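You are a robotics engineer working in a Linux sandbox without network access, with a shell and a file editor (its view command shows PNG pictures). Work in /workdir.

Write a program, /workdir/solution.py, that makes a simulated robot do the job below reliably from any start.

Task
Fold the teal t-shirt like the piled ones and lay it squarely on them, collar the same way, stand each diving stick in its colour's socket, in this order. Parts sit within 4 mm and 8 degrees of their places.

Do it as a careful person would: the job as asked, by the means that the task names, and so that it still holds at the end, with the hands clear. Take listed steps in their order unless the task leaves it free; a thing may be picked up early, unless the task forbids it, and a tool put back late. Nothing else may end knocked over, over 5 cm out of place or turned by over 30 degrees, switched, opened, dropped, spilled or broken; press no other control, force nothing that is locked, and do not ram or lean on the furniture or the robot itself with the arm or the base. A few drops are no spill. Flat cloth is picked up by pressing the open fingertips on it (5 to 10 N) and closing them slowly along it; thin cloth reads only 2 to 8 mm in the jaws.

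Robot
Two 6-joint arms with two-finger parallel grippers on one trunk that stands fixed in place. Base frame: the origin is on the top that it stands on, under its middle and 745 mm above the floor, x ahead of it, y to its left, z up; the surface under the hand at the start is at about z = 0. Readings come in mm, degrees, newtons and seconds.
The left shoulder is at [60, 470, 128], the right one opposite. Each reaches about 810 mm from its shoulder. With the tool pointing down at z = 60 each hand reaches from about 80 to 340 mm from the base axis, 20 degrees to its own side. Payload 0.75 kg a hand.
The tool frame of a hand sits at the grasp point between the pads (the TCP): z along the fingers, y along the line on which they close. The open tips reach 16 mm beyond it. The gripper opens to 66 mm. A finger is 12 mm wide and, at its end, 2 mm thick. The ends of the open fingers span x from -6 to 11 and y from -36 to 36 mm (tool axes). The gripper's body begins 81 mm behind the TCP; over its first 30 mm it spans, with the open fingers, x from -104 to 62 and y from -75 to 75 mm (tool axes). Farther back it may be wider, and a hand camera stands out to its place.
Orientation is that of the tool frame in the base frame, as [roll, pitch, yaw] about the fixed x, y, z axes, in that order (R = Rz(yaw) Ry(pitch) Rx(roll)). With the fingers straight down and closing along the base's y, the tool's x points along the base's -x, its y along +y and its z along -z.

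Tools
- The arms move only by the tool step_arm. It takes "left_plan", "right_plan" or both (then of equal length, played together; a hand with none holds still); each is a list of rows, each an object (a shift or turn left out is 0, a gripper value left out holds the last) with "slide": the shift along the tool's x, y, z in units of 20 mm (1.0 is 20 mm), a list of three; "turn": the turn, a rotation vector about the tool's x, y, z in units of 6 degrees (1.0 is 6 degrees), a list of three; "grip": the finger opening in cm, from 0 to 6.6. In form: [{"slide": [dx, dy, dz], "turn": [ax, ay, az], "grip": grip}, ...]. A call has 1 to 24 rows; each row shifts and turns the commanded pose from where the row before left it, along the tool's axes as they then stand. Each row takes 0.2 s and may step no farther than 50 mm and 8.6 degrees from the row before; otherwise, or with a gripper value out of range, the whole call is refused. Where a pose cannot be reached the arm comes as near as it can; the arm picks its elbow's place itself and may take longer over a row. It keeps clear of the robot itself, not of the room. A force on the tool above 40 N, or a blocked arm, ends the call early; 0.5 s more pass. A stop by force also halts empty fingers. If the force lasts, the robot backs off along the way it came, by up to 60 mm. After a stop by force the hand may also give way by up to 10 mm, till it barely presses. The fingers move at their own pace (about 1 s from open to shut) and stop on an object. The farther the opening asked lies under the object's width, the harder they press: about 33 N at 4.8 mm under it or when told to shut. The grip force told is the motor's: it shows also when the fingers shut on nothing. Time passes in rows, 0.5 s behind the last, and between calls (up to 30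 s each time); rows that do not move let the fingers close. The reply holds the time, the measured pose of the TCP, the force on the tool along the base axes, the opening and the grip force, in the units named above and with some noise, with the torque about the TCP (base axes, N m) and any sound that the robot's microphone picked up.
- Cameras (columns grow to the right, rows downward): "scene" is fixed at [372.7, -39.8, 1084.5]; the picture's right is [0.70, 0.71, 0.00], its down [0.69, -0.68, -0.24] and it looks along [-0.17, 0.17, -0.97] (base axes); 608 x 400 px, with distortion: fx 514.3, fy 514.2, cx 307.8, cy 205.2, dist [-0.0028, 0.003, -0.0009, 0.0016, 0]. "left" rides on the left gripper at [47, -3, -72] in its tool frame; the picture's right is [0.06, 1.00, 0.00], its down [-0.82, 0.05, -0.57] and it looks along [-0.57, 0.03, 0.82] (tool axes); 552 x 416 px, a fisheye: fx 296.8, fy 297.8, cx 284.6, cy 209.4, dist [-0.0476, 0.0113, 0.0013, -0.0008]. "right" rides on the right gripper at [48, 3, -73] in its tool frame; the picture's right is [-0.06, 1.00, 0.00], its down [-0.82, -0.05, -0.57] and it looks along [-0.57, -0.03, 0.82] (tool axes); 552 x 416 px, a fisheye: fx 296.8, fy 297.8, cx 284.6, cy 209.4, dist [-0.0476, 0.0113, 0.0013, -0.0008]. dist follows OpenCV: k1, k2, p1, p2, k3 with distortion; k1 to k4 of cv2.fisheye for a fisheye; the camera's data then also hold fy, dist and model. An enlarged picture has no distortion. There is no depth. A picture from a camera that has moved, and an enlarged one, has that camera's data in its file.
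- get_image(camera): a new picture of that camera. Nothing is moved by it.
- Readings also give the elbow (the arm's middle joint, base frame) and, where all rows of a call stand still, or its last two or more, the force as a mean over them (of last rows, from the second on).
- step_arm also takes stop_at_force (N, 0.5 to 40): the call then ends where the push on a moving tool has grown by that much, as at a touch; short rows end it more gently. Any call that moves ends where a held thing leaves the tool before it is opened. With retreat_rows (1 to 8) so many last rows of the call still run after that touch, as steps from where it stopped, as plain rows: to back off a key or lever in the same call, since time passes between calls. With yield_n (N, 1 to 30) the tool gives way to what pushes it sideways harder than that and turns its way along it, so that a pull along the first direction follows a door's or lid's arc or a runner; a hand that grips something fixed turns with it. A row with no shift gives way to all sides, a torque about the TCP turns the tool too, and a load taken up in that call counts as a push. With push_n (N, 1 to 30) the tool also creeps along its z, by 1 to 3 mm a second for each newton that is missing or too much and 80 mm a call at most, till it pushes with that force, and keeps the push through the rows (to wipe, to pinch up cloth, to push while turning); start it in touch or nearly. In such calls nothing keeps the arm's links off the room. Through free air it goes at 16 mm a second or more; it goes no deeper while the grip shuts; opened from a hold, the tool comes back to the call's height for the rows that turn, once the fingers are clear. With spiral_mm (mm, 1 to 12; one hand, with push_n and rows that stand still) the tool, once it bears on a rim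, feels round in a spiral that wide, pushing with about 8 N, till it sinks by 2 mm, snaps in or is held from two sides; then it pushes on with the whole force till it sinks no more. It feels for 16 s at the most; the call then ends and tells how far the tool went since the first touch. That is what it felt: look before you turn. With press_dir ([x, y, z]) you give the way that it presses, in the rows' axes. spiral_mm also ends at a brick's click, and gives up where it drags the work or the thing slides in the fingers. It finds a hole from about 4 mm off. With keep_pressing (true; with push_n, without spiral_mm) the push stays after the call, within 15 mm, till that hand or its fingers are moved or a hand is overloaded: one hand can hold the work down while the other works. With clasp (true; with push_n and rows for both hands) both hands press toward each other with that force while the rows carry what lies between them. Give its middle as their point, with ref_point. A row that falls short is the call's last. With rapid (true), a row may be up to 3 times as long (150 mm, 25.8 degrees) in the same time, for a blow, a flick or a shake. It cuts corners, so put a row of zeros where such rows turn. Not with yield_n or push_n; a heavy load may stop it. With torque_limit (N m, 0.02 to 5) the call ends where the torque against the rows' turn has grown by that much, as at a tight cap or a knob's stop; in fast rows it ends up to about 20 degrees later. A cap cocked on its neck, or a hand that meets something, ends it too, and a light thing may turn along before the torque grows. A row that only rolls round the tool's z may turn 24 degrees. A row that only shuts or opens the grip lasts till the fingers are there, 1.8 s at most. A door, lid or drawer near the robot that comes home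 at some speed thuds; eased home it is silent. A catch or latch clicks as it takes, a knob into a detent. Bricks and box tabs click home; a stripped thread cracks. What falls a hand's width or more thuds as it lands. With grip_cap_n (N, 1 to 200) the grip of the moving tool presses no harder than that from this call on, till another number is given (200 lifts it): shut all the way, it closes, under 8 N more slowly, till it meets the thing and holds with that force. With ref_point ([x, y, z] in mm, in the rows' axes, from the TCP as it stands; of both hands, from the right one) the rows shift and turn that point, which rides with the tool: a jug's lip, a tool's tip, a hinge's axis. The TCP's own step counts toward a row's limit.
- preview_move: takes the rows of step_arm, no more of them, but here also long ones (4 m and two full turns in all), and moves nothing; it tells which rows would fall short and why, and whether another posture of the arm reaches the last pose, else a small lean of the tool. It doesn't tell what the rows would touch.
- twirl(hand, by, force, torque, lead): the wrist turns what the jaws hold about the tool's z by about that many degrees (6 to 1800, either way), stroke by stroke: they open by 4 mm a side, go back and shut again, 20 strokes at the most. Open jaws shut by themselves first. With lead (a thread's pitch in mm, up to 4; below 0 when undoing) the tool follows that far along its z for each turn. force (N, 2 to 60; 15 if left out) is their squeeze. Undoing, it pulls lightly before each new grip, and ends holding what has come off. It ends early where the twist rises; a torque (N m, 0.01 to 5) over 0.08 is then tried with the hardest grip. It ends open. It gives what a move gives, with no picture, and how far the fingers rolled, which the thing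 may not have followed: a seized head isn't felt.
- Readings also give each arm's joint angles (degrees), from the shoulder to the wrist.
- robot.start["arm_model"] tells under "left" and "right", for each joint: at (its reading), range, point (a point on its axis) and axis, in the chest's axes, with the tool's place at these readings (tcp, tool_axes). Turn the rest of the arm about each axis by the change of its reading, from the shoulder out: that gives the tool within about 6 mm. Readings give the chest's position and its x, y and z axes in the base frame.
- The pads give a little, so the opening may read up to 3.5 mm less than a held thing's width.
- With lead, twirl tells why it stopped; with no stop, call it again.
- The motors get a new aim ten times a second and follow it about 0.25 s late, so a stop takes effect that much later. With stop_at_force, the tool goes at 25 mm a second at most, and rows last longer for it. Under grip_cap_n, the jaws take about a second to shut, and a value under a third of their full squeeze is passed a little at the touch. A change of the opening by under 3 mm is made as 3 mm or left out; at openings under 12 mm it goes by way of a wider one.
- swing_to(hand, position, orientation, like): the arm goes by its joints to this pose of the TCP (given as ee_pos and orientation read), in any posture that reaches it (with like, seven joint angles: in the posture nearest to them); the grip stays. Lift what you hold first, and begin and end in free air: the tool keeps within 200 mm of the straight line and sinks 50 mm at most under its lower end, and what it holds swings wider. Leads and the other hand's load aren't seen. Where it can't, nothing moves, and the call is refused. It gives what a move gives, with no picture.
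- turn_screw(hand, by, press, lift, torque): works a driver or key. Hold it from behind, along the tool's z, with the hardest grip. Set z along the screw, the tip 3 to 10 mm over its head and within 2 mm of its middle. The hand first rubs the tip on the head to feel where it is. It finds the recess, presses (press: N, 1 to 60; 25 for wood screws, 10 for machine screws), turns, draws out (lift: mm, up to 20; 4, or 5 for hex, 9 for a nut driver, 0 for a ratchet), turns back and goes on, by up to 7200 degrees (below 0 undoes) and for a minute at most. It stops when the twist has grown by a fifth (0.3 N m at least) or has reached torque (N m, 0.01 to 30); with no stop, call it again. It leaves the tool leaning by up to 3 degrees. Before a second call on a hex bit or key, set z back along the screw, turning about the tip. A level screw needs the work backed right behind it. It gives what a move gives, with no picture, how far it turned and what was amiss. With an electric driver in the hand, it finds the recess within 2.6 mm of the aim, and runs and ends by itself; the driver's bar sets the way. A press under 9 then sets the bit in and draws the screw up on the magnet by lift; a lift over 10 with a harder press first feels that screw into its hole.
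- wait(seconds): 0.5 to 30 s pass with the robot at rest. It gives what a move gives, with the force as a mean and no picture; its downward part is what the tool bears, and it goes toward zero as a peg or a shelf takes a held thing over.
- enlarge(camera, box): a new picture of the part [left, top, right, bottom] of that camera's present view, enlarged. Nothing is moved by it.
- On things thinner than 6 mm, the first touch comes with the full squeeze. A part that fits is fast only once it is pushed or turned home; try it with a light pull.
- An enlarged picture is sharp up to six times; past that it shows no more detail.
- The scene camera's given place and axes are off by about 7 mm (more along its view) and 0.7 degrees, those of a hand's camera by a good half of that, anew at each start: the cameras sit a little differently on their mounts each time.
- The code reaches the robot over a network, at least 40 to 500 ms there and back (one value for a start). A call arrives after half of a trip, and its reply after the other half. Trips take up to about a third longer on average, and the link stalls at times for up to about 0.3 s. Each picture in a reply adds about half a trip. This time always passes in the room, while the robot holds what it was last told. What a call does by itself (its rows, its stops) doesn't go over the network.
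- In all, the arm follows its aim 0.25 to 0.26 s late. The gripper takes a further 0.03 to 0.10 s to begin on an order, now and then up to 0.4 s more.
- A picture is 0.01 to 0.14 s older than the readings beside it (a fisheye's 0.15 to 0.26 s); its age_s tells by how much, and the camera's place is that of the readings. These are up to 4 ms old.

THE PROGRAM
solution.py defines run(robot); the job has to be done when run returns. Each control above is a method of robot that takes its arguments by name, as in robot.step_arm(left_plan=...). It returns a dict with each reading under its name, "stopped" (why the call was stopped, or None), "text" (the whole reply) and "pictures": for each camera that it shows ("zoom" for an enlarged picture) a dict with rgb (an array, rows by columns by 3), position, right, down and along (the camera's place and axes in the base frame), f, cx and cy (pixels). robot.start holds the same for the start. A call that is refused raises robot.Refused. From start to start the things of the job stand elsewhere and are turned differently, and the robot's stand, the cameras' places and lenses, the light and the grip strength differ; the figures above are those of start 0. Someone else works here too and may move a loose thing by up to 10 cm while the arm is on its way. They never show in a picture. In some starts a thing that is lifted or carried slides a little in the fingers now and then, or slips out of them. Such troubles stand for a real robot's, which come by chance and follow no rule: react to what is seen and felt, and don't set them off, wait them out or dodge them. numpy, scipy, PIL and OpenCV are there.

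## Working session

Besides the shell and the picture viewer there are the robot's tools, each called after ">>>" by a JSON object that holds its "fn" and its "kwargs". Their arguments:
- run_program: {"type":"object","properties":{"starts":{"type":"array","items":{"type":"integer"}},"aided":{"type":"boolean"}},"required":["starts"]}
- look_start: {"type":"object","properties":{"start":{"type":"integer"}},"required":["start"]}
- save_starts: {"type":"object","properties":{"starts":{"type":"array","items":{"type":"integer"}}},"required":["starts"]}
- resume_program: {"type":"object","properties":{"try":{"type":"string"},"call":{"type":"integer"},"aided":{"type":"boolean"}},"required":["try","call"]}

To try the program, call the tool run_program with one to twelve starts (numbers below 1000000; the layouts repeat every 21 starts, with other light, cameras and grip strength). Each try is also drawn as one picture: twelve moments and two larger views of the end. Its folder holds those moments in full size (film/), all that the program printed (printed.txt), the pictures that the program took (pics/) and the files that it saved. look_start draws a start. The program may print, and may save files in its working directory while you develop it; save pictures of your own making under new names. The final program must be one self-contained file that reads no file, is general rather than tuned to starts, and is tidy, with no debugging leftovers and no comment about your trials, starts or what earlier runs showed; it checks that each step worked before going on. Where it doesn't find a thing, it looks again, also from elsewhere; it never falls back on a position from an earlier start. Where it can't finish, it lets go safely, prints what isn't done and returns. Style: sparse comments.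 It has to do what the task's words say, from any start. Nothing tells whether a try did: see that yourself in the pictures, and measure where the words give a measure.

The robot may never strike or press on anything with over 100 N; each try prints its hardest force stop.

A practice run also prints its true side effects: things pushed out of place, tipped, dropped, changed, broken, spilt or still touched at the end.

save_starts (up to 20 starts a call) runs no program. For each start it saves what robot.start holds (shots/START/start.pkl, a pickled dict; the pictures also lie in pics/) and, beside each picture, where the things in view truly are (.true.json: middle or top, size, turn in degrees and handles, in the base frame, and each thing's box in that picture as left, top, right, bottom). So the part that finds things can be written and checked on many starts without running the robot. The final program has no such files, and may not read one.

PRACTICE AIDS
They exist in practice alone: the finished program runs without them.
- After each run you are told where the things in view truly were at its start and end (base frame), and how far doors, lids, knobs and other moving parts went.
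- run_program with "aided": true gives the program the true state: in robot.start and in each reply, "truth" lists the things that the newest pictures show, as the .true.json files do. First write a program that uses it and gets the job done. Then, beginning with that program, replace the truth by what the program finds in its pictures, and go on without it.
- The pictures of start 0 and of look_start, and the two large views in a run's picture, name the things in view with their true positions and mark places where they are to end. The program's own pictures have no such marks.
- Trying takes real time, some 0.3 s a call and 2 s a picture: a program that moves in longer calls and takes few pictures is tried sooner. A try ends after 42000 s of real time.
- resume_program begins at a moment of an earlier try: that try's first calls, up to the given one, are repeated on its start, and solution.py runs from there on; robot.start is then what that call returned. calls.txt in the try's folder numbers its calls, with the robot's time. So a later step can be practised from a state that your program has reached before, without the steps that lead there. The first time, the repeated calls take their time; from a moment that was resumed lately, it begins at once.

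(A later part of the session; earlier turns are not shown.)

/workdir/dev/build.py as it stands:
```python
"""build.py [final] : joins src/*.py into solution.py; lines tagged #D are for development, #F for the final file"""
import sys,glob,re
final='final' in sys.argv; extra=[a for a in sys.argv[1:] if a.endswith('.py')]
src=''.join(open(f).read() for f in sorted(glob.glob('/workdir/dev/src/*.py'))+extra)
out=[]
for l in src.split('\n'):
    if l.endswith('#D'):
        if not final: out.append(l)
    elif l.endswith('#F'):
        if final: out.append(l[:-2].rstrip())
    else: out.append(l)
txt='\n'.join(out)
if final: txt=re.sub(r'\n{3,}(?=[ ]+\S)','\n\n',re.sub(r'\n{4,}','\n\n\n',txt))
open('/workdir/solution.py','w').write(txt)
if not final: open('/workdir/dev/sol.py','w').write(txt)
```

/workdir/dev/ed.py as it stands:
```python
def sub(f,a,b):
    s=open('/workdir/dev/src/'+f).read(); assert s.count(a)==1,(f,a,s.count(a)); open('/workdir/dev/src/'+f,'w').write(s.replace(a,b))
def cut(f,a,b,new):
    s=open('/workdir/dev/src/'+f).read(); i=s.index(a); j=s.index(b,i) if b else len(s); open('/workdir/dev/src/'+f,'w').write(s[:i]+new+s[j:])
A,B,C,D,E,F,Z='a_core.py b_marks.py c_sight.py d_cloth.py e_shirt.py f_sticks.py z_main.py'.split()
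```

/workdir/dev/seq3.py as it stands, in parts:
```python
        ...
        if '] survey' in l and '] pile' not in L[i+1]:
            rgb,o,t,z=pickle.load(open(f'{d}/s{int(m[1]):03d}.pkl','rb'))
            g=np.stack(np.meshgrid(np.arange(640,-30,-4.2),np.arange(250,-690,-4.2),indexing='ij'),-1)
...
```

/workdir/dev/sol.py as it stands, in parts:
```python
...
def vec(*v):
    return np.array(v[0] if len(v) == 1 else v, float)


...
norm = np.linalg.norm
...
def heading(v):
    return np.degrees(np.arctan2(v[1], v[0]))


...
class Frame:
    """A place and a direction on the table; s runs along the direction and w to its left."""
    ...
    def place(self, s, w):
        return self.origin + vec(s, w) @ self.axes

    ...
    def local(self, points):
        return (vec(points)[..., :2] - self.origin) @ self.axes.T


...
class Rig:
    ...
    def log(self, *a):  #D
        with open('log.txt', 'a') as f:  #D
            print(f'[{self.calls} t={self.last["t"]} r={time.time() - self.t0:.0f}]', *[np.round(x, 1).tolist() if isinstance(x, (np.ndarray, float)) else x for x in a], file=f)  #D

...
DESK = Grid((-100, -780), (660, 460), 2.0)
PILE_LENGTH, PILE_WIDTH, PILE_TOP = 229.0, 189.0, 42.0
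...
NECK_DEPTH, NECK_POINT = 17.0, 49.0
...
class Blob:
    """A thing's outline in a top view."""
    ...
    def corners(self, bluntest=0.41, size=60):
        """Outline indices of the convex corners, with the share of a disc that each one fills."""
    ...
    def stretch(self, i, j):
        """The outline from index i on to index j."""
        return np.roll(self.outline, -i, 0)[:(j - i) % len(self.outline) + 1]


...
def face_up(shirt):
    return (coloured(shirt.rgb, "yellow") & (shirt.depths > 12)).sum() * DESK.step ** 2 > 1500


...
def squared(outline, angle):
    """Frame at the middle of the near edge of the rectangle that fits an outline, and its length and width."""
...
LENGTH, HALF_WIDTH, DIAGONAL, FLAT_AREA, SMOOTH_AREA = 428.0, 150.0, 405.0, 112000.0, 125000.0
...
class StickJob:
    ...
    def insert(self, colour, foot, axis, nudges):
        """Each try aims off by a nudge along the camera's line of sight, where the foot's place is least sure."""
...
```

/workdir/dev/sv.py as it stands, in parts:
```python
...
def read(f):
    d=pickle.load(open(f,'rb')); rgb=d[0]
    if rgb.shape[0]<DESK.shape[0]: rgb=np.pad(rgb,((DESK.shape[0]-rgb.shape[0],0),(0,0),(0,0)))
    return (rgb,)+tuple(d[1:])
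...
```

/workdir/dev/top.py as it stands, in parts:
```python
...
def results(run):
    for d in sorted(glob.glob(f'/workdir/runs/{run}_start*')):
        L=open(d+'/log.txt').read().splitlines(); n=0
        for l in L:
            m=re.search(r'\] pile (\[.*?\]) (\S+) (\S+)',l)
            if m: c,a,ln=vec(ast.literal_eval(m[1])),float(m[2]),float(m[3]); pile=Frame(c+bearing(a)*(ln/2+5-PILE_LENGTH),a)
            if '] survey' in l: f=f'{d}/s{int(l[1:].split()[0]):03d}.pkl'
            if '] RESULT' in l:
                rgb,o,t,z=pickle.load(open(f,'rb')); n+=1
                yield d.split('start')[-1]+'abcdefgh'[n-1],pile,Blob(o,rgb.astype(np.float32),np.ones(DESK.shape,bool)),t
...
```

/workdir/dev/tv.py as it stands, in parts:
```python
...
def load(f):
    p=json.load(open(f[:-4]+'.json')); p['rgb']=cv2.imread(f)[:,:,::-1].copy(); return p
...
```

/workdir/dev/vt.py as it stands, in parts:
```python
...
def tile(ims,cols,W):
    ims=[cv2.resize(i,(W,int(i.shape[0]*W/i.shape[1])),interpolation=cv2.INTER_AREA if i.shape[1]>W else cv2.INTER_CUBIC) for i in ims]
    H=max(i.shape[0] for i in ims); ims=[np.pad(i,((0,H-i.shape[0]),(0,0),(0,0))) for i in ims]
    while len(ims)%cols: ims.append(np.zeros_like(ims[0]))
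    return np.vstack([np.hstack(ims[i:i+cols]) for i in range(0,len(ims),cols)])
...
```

View /tmp/a.png

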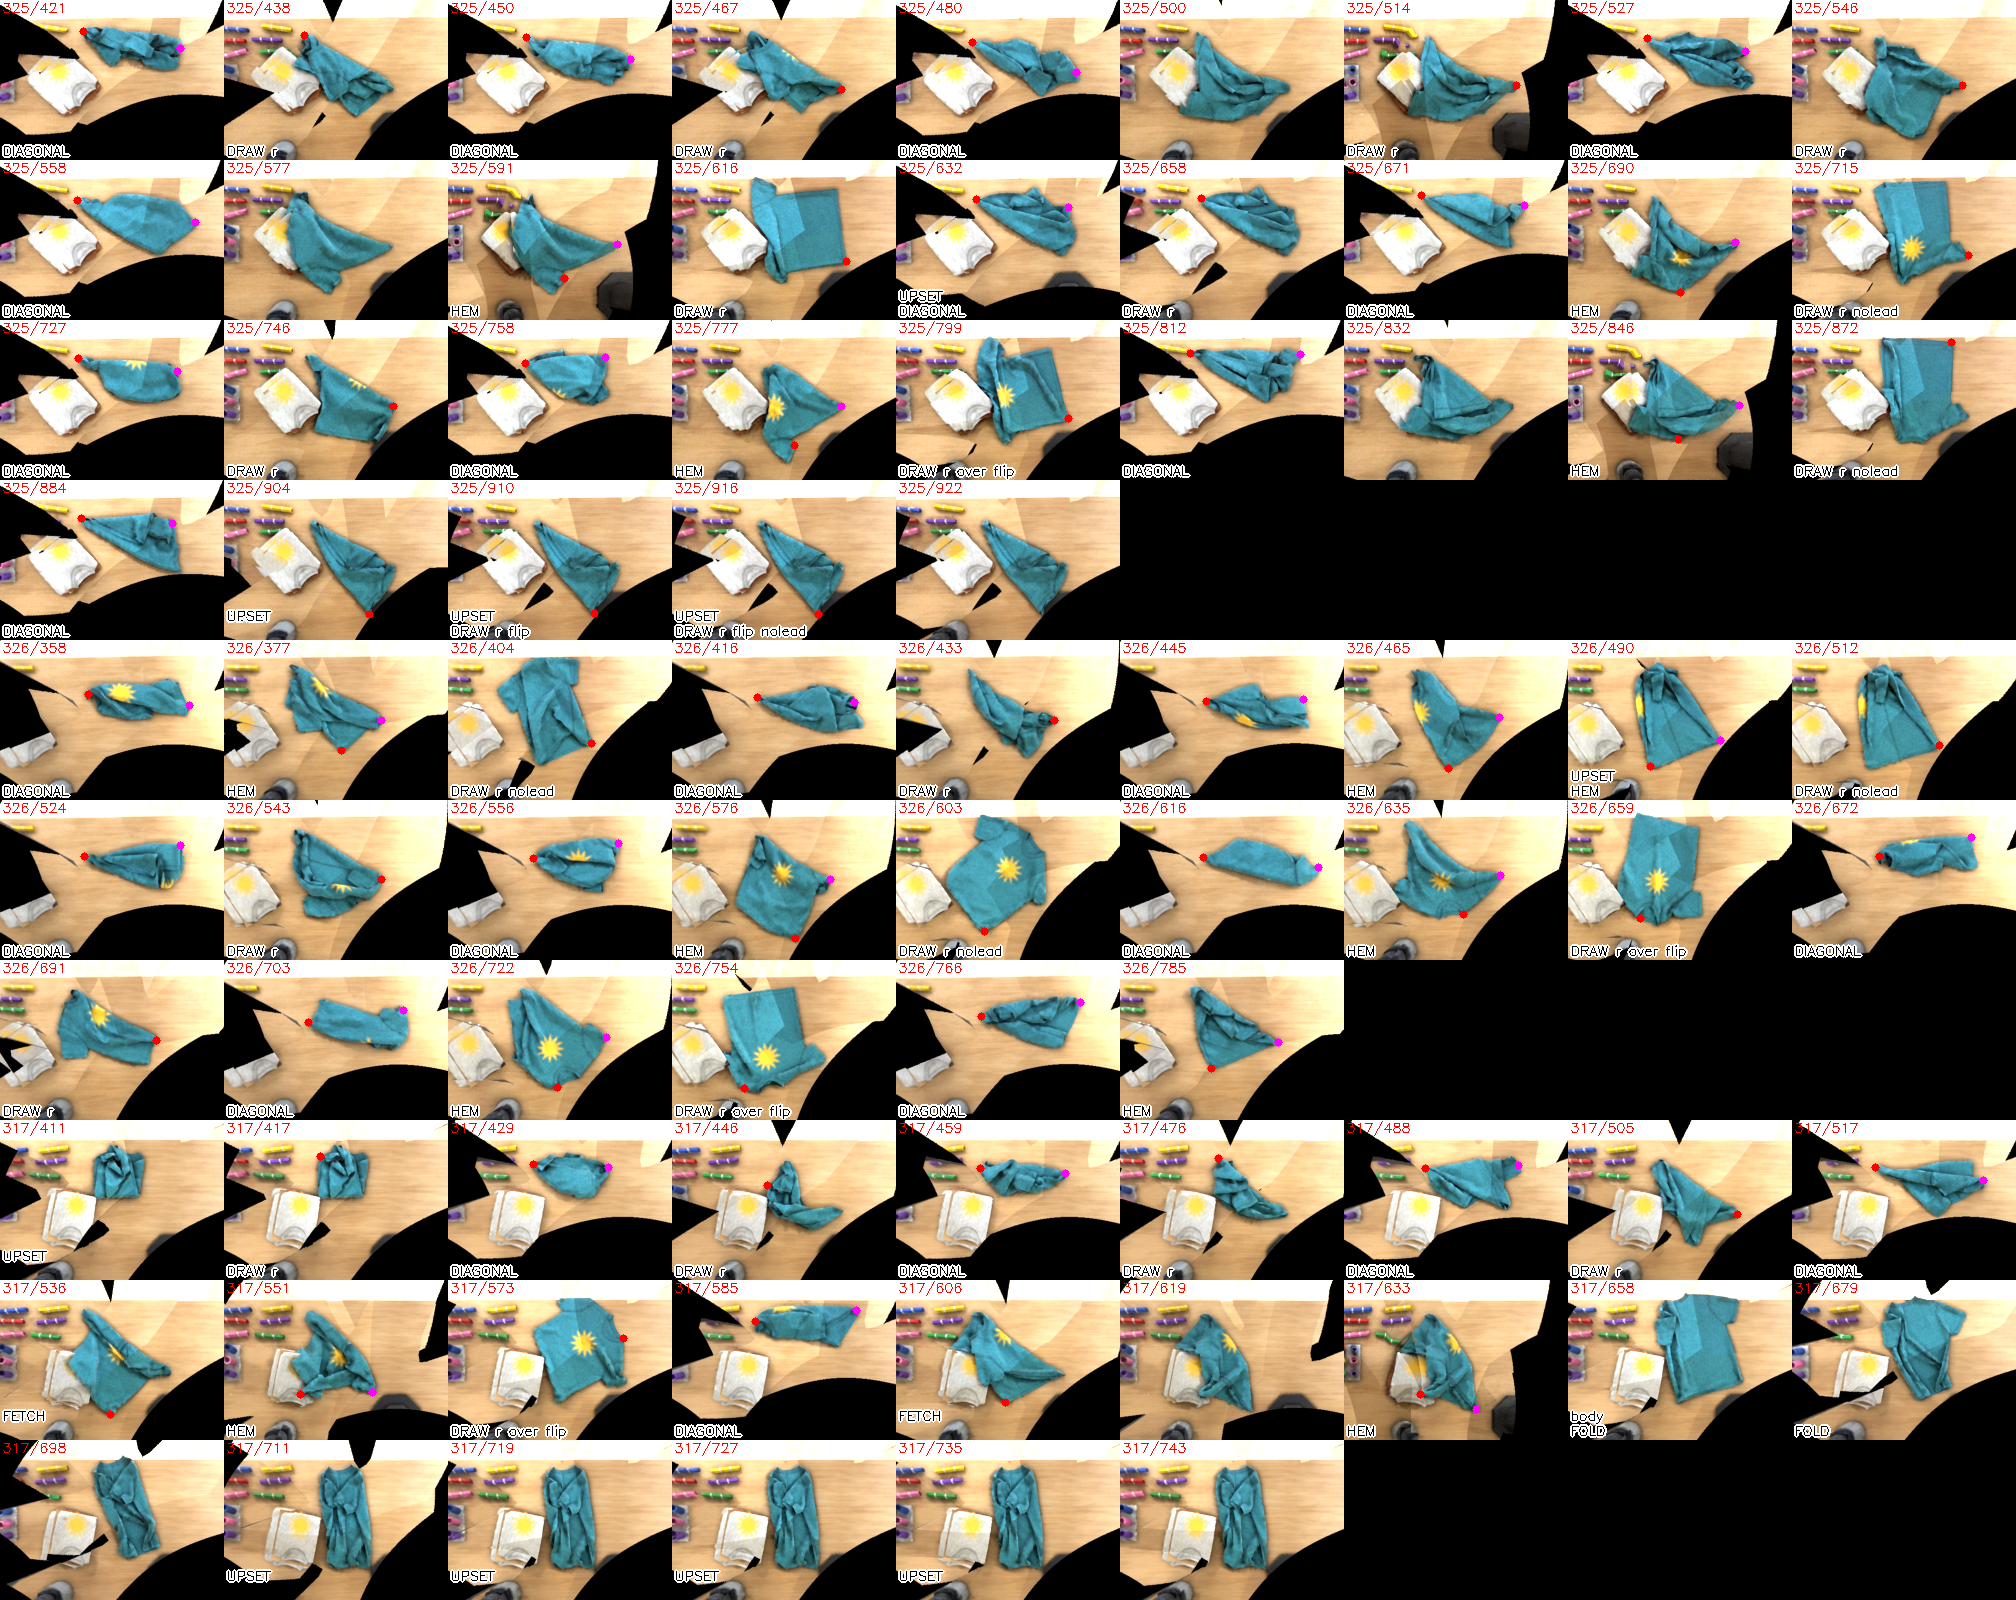

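View /tmp/c.png

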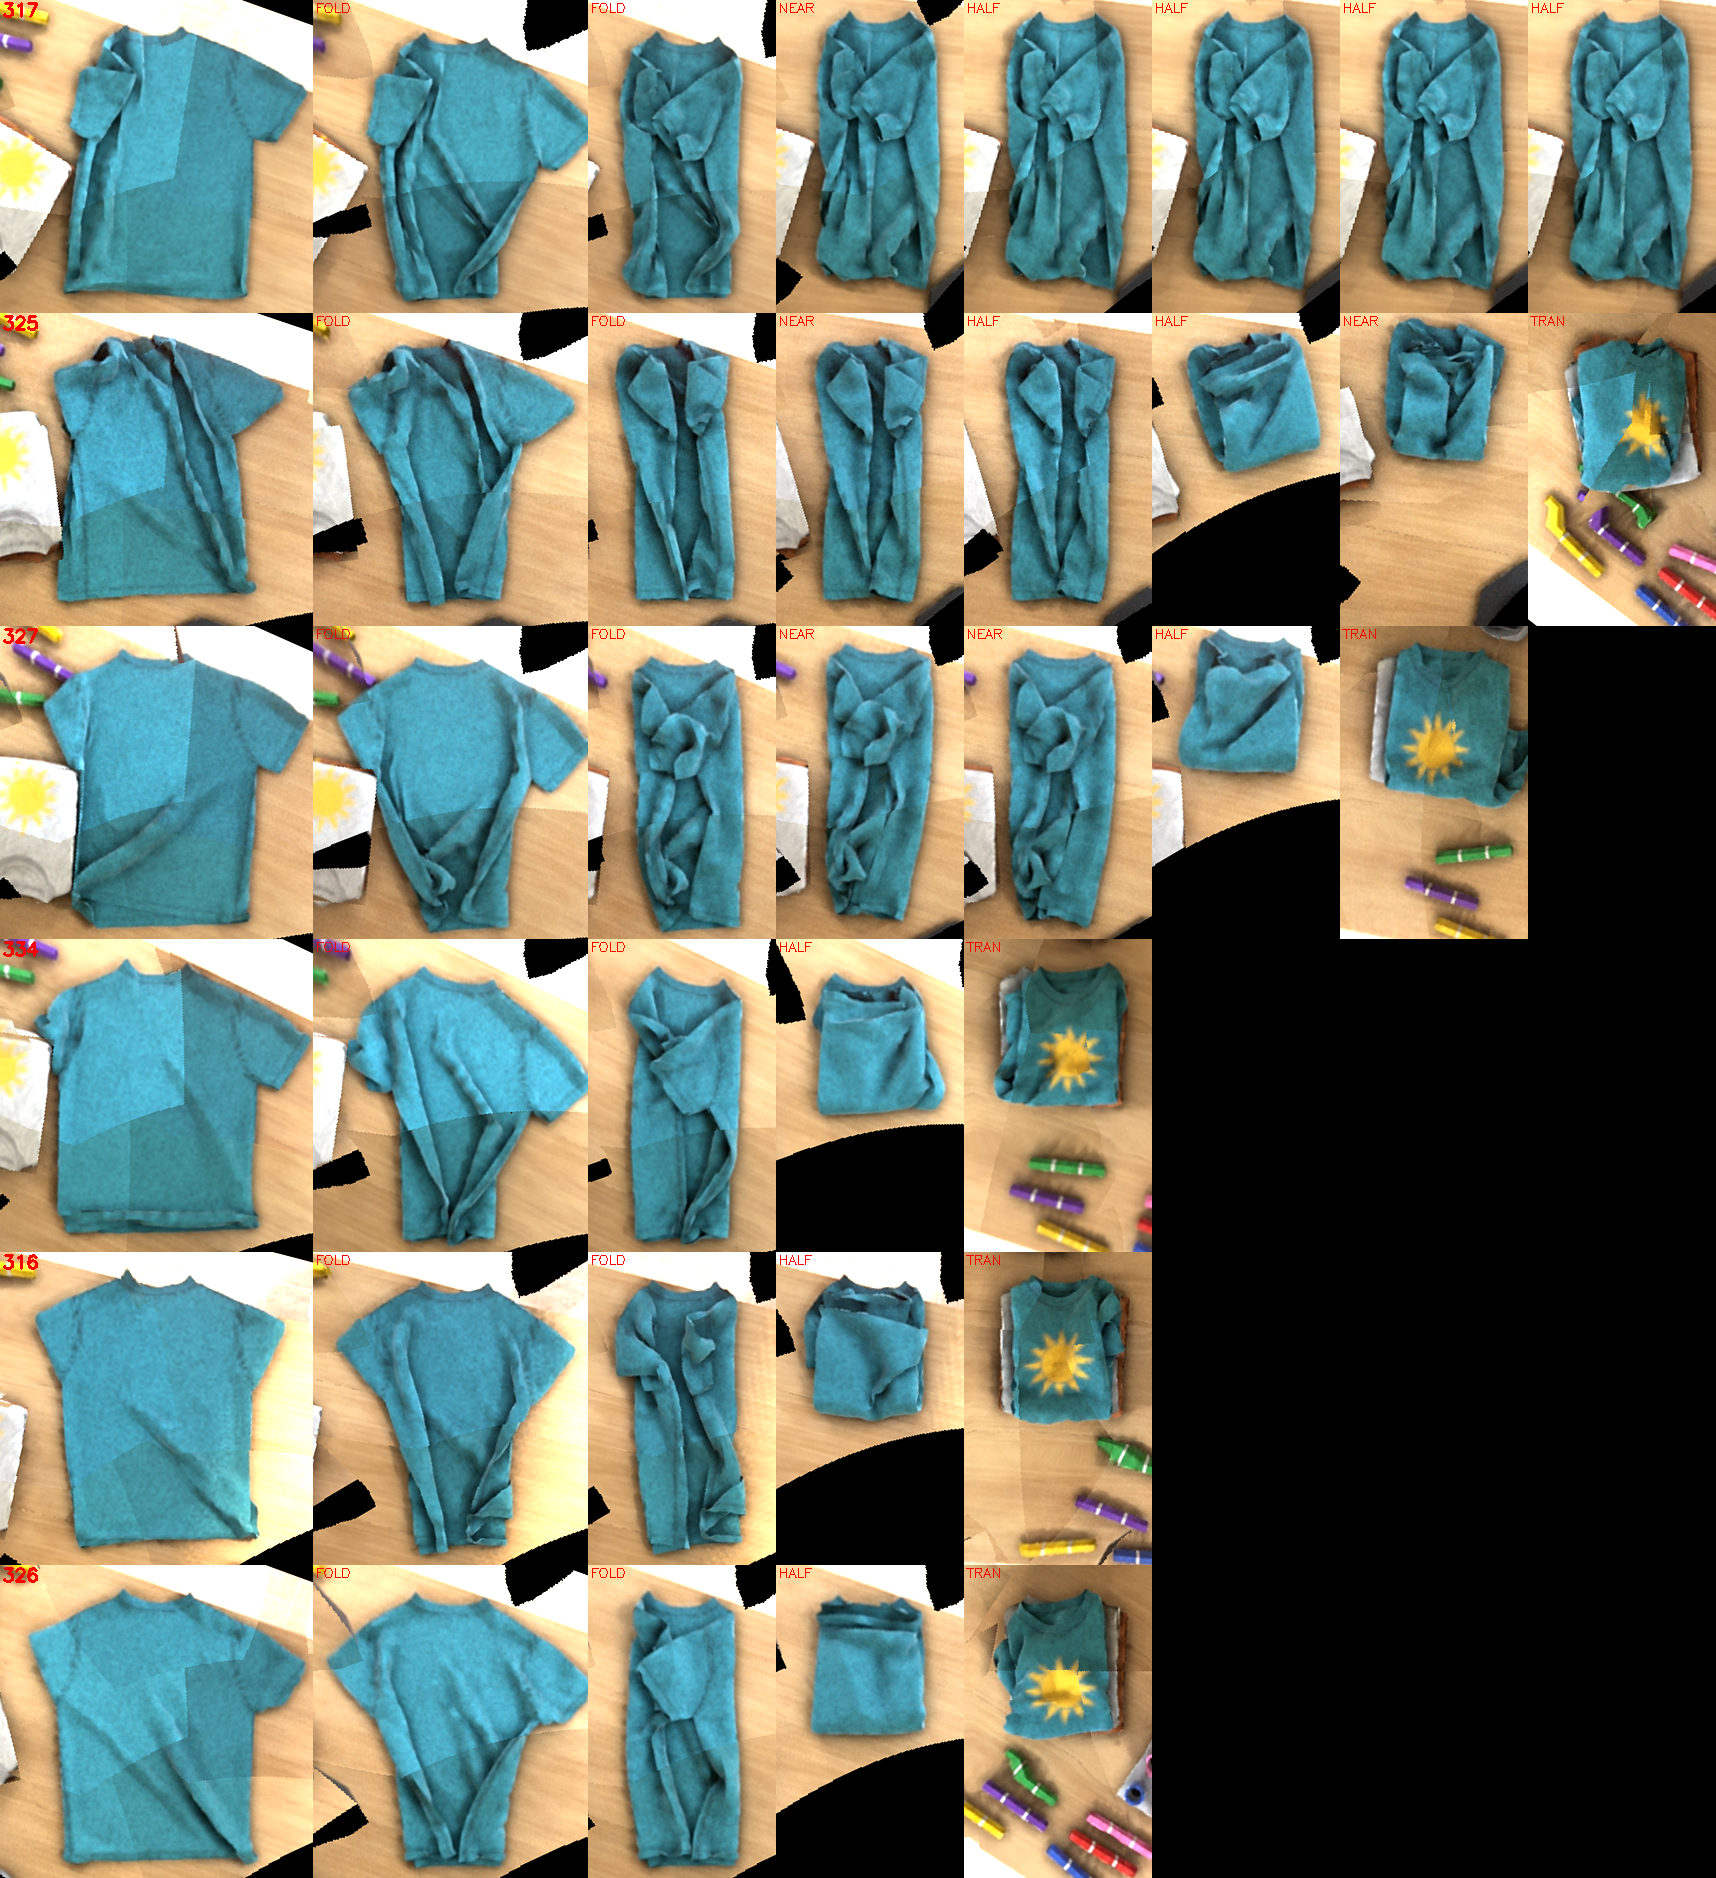

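```bash
cd /workdir/dev; sed -n 22,238p src/c_sight.py | grep -v "#D$"; grep -E "^\[(69[0-9]|70[0-9]|71[0-2]) " ../runs/029_start317/log.txt | grep -E "NEARER|HALF|follow|UPSET" | cut -c1-200; grep -E "^\[(90[0-9]) " ../runs/029_start325/log.txt | grep -E "DRAW" | cut -c1-200; grep -E "DIAGONAL" ../runs/029_start327/log.txt | cut -c1-100 | tail -4
```

```text
def even(outline, step=2.0):
    """A closed outline, smoothed, counter-clockwise and with evenly spaced points."""
    ring = sum(np.roll(outline, i, 0) for i in (-1, 0, 1)) / 3
    if cv2.contourArea(ring.astype(np.float32), oriented=True) < 0:
        ring = ring[::-1]
    ring = np.vstack([ring, ring[:1]])
    run = np.r_[0, np.cumsum(norm(np.diff(ring, axis=0), axis=1))]
    return np.column_stack([np.interp(np.arange(0, run[-1], step), run, ring[:, i]) for i in (0, 1)])


class Blob:
    """A thing's outline in a top view."""

    def __init__(self, outline, rgb, seen):
        self.rgb, self.seen, self.mask, self.outline = rgb, seen, DESK.fill(outline), even(outline)
        self.middle, self.area = DESK.xy[self.mask].mean(0), self.mask.sum() * DESK.step ** 2
        inside = cv2.erode(seen.astype(np.uint8), DESK.disc(10)) > 0
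        self.cut = outline[~inside[tuple(DESK.pixels(outline).T[::-1])]]
        inner, outer = (cv2.distanceTransform(m.astype(np.uint8), cv2.DIST_L2, 5) for m in (self.mask, ~self.mask))
        self.depths = (inner - outer) * DESK.step

    def depth(self, p):
        return self.depths[tuple(DESK.pixels(p)[::-1])]

    def farthest(self, way, among=None):
        points = self.outline if among is None else self.outline[among]
        reach = points @ way
        middle = np.median(points[reach > reach.max() - 4], 0)
        return points[np.argmin(norm(points - middle, axis=1))]

    def inset(self, p, depth):
        """The place nearest to p that lies that far inside the outline."""
        places = DESK.xy[self.depths >= min(depth, self.depths.max())]
        distances = norm(places - p, axis=1)
        return places[distances < distances.min() + 1].mean(0)

    def corners(self, bluntest=0.41, size=60):
        """Outline indices of the convex corners, with the share of a disc that each one fills."""
        disc = DESK.disc(size).astype(np.float32)
        cover = cv2.filter2D(self.mask.astype(np.float32), -1, disc / disc.sum())
        share = cover[tuple(DESK.pixels(self.outline).T[::-1])]
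        share = sum(np.roll(share, i) for i in range(-2, 3)) / 5 + np.linspace(0, 1e-4, len(share))
        least = np.min([np.roll(share, i) for i in range(-17, 18) if i], 0)
        return [(i, share[i]) for i in np.flatnonzero((share < least) & (share < bluntest))]

    def stretch(self, i, j):
        """The outline from index i on to index j."""
        return np.roll(self.outline, -i, 0)[:(j - i) % len(self.outline) + 1]


def survey(rig, hand, spots, select, z, others=(), views=()):
    """Pictures from above until the thing that select() picks is seen whole; None if it is nowhere."""
    views, spots, others, blob = [v for v in views if v is not None], list(spots), list(others), None
    for _ in range(10):
        views += [v for v in (look_at(rig, hand, at(spot, np.min(z)), 400) for spot in spots) if v is not None]
        blob = select(views, *mosaic(views, DESK, z))
        if blob is not None and len(blob.cut) > 2 and len(views) < 7:
            spots = [blob.cut[np.argmin(norm(blob.cut - blob.cut.mean(0), axis=1))] + [7 * len(views), 0]]
        elif blob is None and others:
            spots = [others.pop(0)]
        else:
            break
    if blob is not None:
        blob.views, blob.height = views, z
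    return blob


def pick_shirt(views, rgb, seen):
    mask = tidy(coloured(rgb, "teal") & seen, DESK, 6, 10)
    blobs = [Blob(o, rgb, seen) for o in DESK.outlines(mask)[:4] if len(o) > 100]
    dark = [b for b in blobs if np.median(rgb[b.mask].max(1)) < 190 and b.middle[0] < 580 and b.area > 2500]
    return dark[0] if dark else None


def revised(shirt, view, z):
    """The shirt's outline brought up to date with a close view of a part of it."""
    rgb, seen = view.top(DESK, z)
    eye, teal = view.pose()[0], coloured(rgb, "teal")
    seen &= (norm(DESK.xy - eye[:2], axis=2) < 2.2 * (eye[2] - z)) & (teal | (rgb.max(2) > 70))
    outlines = DESK.outlines(tidy(np.where(seen, teal, shirt.mask), DESK, 6, 10))
    return Blob(outlines[0], rgb, seen) if outlines else shirt


def find_peak(shirt):
    """The corner to lift a heap by: a sharp one that stands apart from the others, as the neck's points do."""
    corners = [(shirt.outline[i], share) for i, share in shirt.corners()]

    def merit(corner):
        apart = min([norm(p - corner[0]) for p, _ in corners if p is not corner[0]] + [130])
        return apart / 1200 + norm(corner[0] - shirt.middle) / 1500 - corner[1]

    return max(corners, key=merit)[0] if corners else shirt.farthest(vec(1, -1))


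def find_hem(shirt, near, slack):
    """The hem's left and right corner: the ends of a long straight edge.

    The frame near tells, within slack, where the right corner is and which way the shirt runs from there.
    """
    best, hem = np.inf, None
    for (i, first), (j, second) in itertools.permutations(shirt.corners(), 2):
        edge = shirt.stretch(i, j)
        chord = edge[-1] - edge[0]
        bend = np.abs((edge - edge[0]) @ left_of(unit(chord))).max()
        skew, off = abs(wrap(heading(chord) + 90 - near.angle)), norm(edge[-1] - near.origin)
        if 205 < norm(chord) < 328 and bend < 45 and skew < 14 + slack / 4 and off < slack and shirt.area > 55000:
            cost = off / 60 + (first + second) * 6 + bend / 30 + skew / 40 + abs(norm(chord) - 295) / 40
            if cost < best:
                best, hem = cost, (edge[0], edge[-1])
    return hem


def find_collar(shirt, span, limit, near=None, radius=0.0, turn=0.0):
    """Frame between the neck's two points, facing out of the shirt; None if the outline has no such shape.

    The neckline and the shoulders are matched as far as span to either side, anywhere or close to the frame near.
    """
    w = np.r_[2:62:4, 66:span:8]
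    shape = np.tile(np.interp(w, *NECKLINE), 2) + 1j * np.r_[w, -w]
    ring = shirt.outline @ (1, 1j)
    outward = np.angle((np.roll(ring, -25) - np.roll(ring, 25)) / 1j, deg=True)
    i, twist, out = np.mgrid[:len(ring), -12:13:2, -3:4:3].reshape(3, -1)
    angles = outward[i] + twist
    ways = np.exp(1j * np.radians(angles))
    middles = ring[i] + ways * out
    allowed = np.ones(len(i), bool) if near is None else (
        (abs(middles + ways * NECK_DEPTH - complex(*near.origin)) < radius) & (abs(wrap(angles - near.angle)) < turn))
    points = (middles[allowed, None] + ways[allowed, None] * shape - complex(*DESK.low)) / DESK.step
    costs = np.minimum(np.abs(map_coordinates(shirt.depths, [points.real, points.imag], order=1, cval=8)), 8).mean(1)
    if costs.min(initial=np.inf) > limit:
        return None
    best = np.flatnonzero(allowed)[costs.argmin()]
    origin = middles[best] + ways[best] * NECK_DEPTH
    return Frame((origin.real, origin.imag), angles[best])


def sun_print(rgb, seen):
    return tidy(coloured(rgb, "yellow") & seen, DESK, 30, 1)


def face_up(shirt):
    return (coloured(shirt.rgb, "yellow") & (shirt.depths > 12)).sum() * DESK.step ** 2 > 1500


def creases(shirt, sun, frame):
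    """Area of the narrow shadows on a folded shirt's top, apart from its collar and its print."""
    plain = (shirt.depths > 8) & (frame.local(DESK.xy)[..., 0] > 65) & (cv2.dilate(sun.astype(np.uint8), DESK.disc(14)) == 0)
    green = cv2.GaussianBlur(shirt.rgb[..., 1], (0, 0), 1.0)
    shade = (cv2.morphologyEx(green, cv2.MORPH_CLOSE, DESK.disc(22)) - green)[plain]
    return (shade > 0.2 * np.median(green[plain])).sum() * DESK.step ** 2


def pick_pile(views, rgb, seen):
    """The pale blob round a yellow print."""
    _, saturation, value = cv2.cvtColor(rgb, cv2.COLOR_RGB2HSV).transpose(2, 0, 1)
    for sun in DESK.outlines(sun_print(rgb, seen))[:3]:
        middle, _, length, width, _ = measure(sun)
        radius = norm(DESK.xy - middle, axis=2)
        about = seen & (radius > 55) & (radius < 110) & ~coloured(rgb, "teal")
        if not 45 < width < length + 1 < 100 or about.sum() < 3000:
            continue
        white, wood = np.percentile(saturation[about], 25), np.median(saturation[seen & (radius > 150)])
        pale = seen & (saturation < (white + wood) / 2) & (value > 0.55 * np.median(value[about]))
        mask = tidy(tidy((pale & (radius < 215)) | (radius < 46), DESK, 4, 16), DESK, 30, 1)
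        for outline in DESK.outlines(mask):
            if white < wood - 0.1 and DESK.fill(outline)[radius < 3].all():
                blob = Blob(outline, rgb, seen)
                blob.print = middle
                return blob
    return None


def squared(outline, angle):
    """Frame at the middle of the near edge of the rectangle that fits an outline, and its length and width."""
    def sides(a):
        s, w = Frame((0, 0), a).local(outline).T
        return np.percentile(s, [6, 90]), np.percentile(w, [10, 90]), s, w

    def misfit(a):
        (near, far), (right, left), s, w = sides(a)
        return np.minimum(np.abs([s - near, s - far, w - right, w - left]).min(0), 8).mean()

    angle = min(angle + np.arange(-30, 30, 0.5), key=misfit)
    (near, far), (right, left), _, _ = sides(angle)
    return Frame(Frame((0, 0), angle).place(near, (right + left) / 2), angle), far - near, left - right


def find_pile(rig, spot=vec(220, 80)):
    """The pile's frame: it starts in the middle of the collar edge and runs toward the fold."""
    for _ in range(4):
        blob = survey(rig, "left", [spot], pick_pile, PILE_TOP - 10, [(220, -60), (200, 220), (350, 80), (250, -220)])
        if blob is None:
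            break
        frame, length, width = squared(blob.outline, heading(blob.print - blob.middle))
        if norm(blob.middle - spot) < 70 and abs(length - PILE_LENGTH) < 40 and abs(width - PILE_WIDTH) < 30:
            return Frame(frame.place(length + 5 - PILE_LENGTH, 0), frame.angle)
        spot = blob.middle + (0, 0 if norm(blob.middle - spot) > 30 else 45)
    raise Trouble("the pile was not found")


def table_edge(views):
    """How far ahead the table ends; a guess on the safe side if that does not show."""
    strip, total, count = Grid((420, -620), (660, 460), 2.0), 0, 0
    for view in views:
        (rgb, seen), eye = view.top(strip, 0), view.pose()[0]
        seen &= norm(strip.xy - eye[:2], axis=2) < 1.5 * eye[2]
        shade, pairs = np.log(rgb + 10), seen[4:] & seen[:-4]
        total += norm((np.clip(shade[4:] - shade[:-4], -0.25, 0.25) * pairs[..., None]).sum(1), axis=1)
        count += pairs.sum(1)
    steps = total / np.maximum(count, 150)
    return strip.xy[steps.argmax() + 2, 0, 0] if steps.max() > 0.15 else 520.0
[698 t=1340.8 r=6635]   follow [427.3, -4.1] -2.0 1.9546957
[698 t=1340.8 r=6635] NEARER [33.2, 27.2] [72.1, -45.8] 13.1 to [84.1, -272.3] 6.7 [27, 14, 35, 25, -3, 1, 20, 16]
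[711 t=1364.5 r=6712]   follow [448.0, -14.9] 0.5 1.5565575
[711 t=1364.5 r=6712] HALF [24.9, 5.0] [65.5, -62.2] to [374.1, 394.0] shift -2.9
[711 t=1364.5 r=6713] UPSET the cloth lies out of reach
[625 t=1235.0 r=6479] DIAGONAL [430.7, -94.0] [397.8, -526.7] 401.5
[694 t=1371.4 r=7219] DIAGONAL [422.4, -100.0] [418.0, -390.0] 256.7
[725 t=1440.7 r=7646] DIAGONAL [396.9, -84.7] [392.1, -521.3] 394.4
[810 t=1600.8 r=8331] DIAGONAL [434.4, -114.0] [370.8, -522.1] 370.4
```

```bash
cd /workdir/dev; cat > /tmp/e2.py <<'EOF'
import sys; sys.path.insert(0,'/workdir/dev')
from ed import *
sub(C,'''def find_collar(shirt''','''def plain_hem(shirt):
    """Frame of a hem that lies open anywhere: a straight edge between two square corners; else None."""
    best, hem = 3.0, None
    for (i, _), (j, _) in itertools.permutations(shirt.corners(), 2):
        edge = shirt.stretch(i, j)
        frame, length = Frame((edge[0] + edge[-1]) / 2, heading(edge[-1] - edge[0]) + 90), norm(edge[-1] - edge[0])
        sides = [frame.local(shirt.outline[(k + way * np.arange(20, 75)) % len(shirt.outline)]) for k, way in ((i, -1), (j, 1))]
        cost = (abs(length - 285) / 45 + np.abs(frame.local(edge)[:, 0]).max() / 25
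                + sum(np.abs(np.abs(side[:, 1]) - length / 2).mean() / 25 + (side[-1, 0] < 100) * 2 for side in sides))
        if cost < best:
            best, hem = cost, frame
    plain_hem.best = best  #D
    return hem


def find_collar(shirt''')
EOF
python /tmp/e2.py; python build.py; cat > t_ph.py <<'EOF'
import sys,re,pickle,glob; sys.path.insert(0,'/workdir/dev')
from sol import *
ims=[]
def px(p): return (int((250-p[1])/4.2),int((640-p[0])/4.2))
for k in (317,325,326,327,334):
    d=f'/workdir/runs/029_start{k}'; L=open(d+'/log.txt').read().splitlines(); was=False
    for i,l in enumerate(L):
        m=re.match(r'\[(\d+) ',l)
        if '] HEM' in l: was=True
        if '] survey' in l and was:
            was=False
            if any(']   body' in x for x in L[i:i+4]): continue
            rgb,o,t,z=pickle.load(open(f'{d}/s{int(m[1]):03d}.pkl','rb')); b=Blob(o,rgb.astype(np.float32),np.ones(DESK.shape,bool))
            g=np.stack(np.meshgrid(np.arange(640,-30,-4.2),np.arange(250,-690,-4.2),indexing='ij'),-1); q=((g-DESK.low)/2).astype(np.float32)
            cur=np.clip(cv2.remap(cv2.GaussianBlur(rgb,(3,3),0),q[...,::-1].copy(),None,cv2.INTER_LINEAR)*1.5,0,255).astype(np.uint8)[...,::-1].copy()
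            h=plain_hem(b); up=face_up(b); c=find_collar(b,110,3.3)
            cv2.putText(cur,f'{k}/{m[1]} {plain_hem.best:.1f} {"up" if up else ""} {b.area/1000:.0f}k',(2,12),0,.45,(0,0,255),1)
            if h:
                cv2.line(cur,px(h.place(0,-140)),px(h.place(0,140)),(0,0,255),2); n=h.place(LENGTH,-NECK_POINT if up else NECK_POINT); cv2.circle(cur,px(n),3,(0,0,255),-1)
                cv2.circle(cur,px(b.outline[norm(b.outline-n,axis=1).argmin()]),3,(255,0,255),-1)
            if c: cv2.line(cur,px(c.place(0,-50)),px(c.place(0,50)),(0,255,0),2)
            for j,_ in b.corners(0.45): cv2.circle(cur,px(b.outline[j]),2,(0,255,255),-1)
            ims.append(cv2.resize(cur,None,fx=1.4,fy=1.4))
ims+=[ims[0]*0]*(-len(ims)%6)
cv2.imwrite('/tmp/a.png',np.vstack([np.hstack(ims[i:i+6]) for i in range(0,len(ims),6)]))
EOF
python t_ph.py; cat > t_j2.py <<'EOF'
import sys; sys.path.insert(0,'/workdir/dev')
from top import *
for run in ('028','029'):
  for k,pile,b,t in results(run):
    fr,ln,wd=squared(b.outline,pile.angle); s,w=fr.local(b.outline).T
    prof=[vec([ (side*w[abs(s-x)<3]).max() for x in np.arange(20,ln-20,4) if (abs(s-x)<3).any()]) for side in (1,-1)]
    far=vec([s[abs(w-x)<3].max() for x in np.arange(-wd/2+15,wd/2-15,4)])
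    P=pile.local(b.outline)-(PILE_LENGTH/2,0)
    print(k,'stick L,R,far',[int(np.max(side*w)-np.median(p)) for side,p in zip((1,-1),prof)],int(s.max()-np.median(far)),'medw',int(sum(np.median(p) for p in prof)),'oh',(np.r_[P.max(0),-P.min(0)]-np.tile(vec(PILE_LENGTH,PILE_WIDTH)/2,2)).round().astype(int).tolist())
EOF
python t_j2.py
```

```text
294a stick L,R,far [2, 5] 3 medw 179 oh [-1, 7, 4, -9]
296a stick L,R,far [2, 12] 12 medw 180 oh [6, 9, 19, -4]
298a stick L,R,far [1, 8] 1 medw 175 oh [8, 0, 4, 3]
300a stick L,R,far [3, 3] 7 medw 179 oh [1, 2, 8, -5]
303a stick L,R,far [3, 2] 5 medw 182 oh [-2, 6, -3, -6]
304a stick L,R,far [15, 3] 2 medw 157 oh [13, -4, 13, -9]
306a stick L,R,far [5, 6] 18 medw 197 oh [4, 8, 12, 13]
307a stick L,R,far [2, 11] 3 medw 192 oh [0, 6, -2, 11]
309a stick L,R,far [9, 4] 8 medw 167 oh [4, -3, 6, -7]
310a stick L,R,far [21, 2] 4 medw 182 oh [9, 13, 15, 3]
311a stick L,R,far [1, 15] 1 medw 198 oh [5, 2, -4, 22]
314a stick L,R,far [1, 16] 6 medw 162 oh [13, -11, -1, -3]
316a stick L,R,far [6, 3] 3 medw 179 oh [0, 22, 7, -14]
316b stick L,R,far [8, 3] 3 medw 167 oh [2, 10, 2, -20]
317a stick L,R,far [8, 1] 7 medw 209 oh [-9, 27, 0, 5]
318a stick L,R,far [3, 5] 4 medw 170 oh [-14, -7, 17, -3]
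318b stick L,R,far [4, 16] 4 medw 155 oh [-1, -2, 12, -9]
320a stick L,R,far [4, 14] 4 medw 164 oh [8, -3, -4, -3]
322a stick L,R,far [2, 3] 6 medw 190 oh [1, 0, 9, 9]
323a stick L,R,far [1, 10] 3 medw 153 oh [6, -14, 2, -9]
325a stick L,R,far [3, 5] 5 medw 190 oh [3, 19, -7, -9]
325b stick L,R,far [6, 12] 6 medw 163 oh [15, 6, 0, -14]
326a stick L,R,far [3, 10] 5 medw 169 oh [1, 1, 11, -4]
326b stick L,R,far [2, 11] 2 medw 163 oh [16, -4, 5, 1]
326c stick L,R,far [3, 10] 2 medw 166 oh [7, -7, -2, 6]
327a stick L,R,far [12, 1] 5 medw 223 oh [18, 68, 12, -16]
329a stick L,R,far [6, 6] 4 medw 178 oh [4, -2, 2, 6]
333a stick L,R,far [3, 3] 2 medw 173 oh [-8, 0, 6, -6]
334a stick L,R,far [7, 12] 3 medw 180 oh [-6, 14, -2, 5]
```

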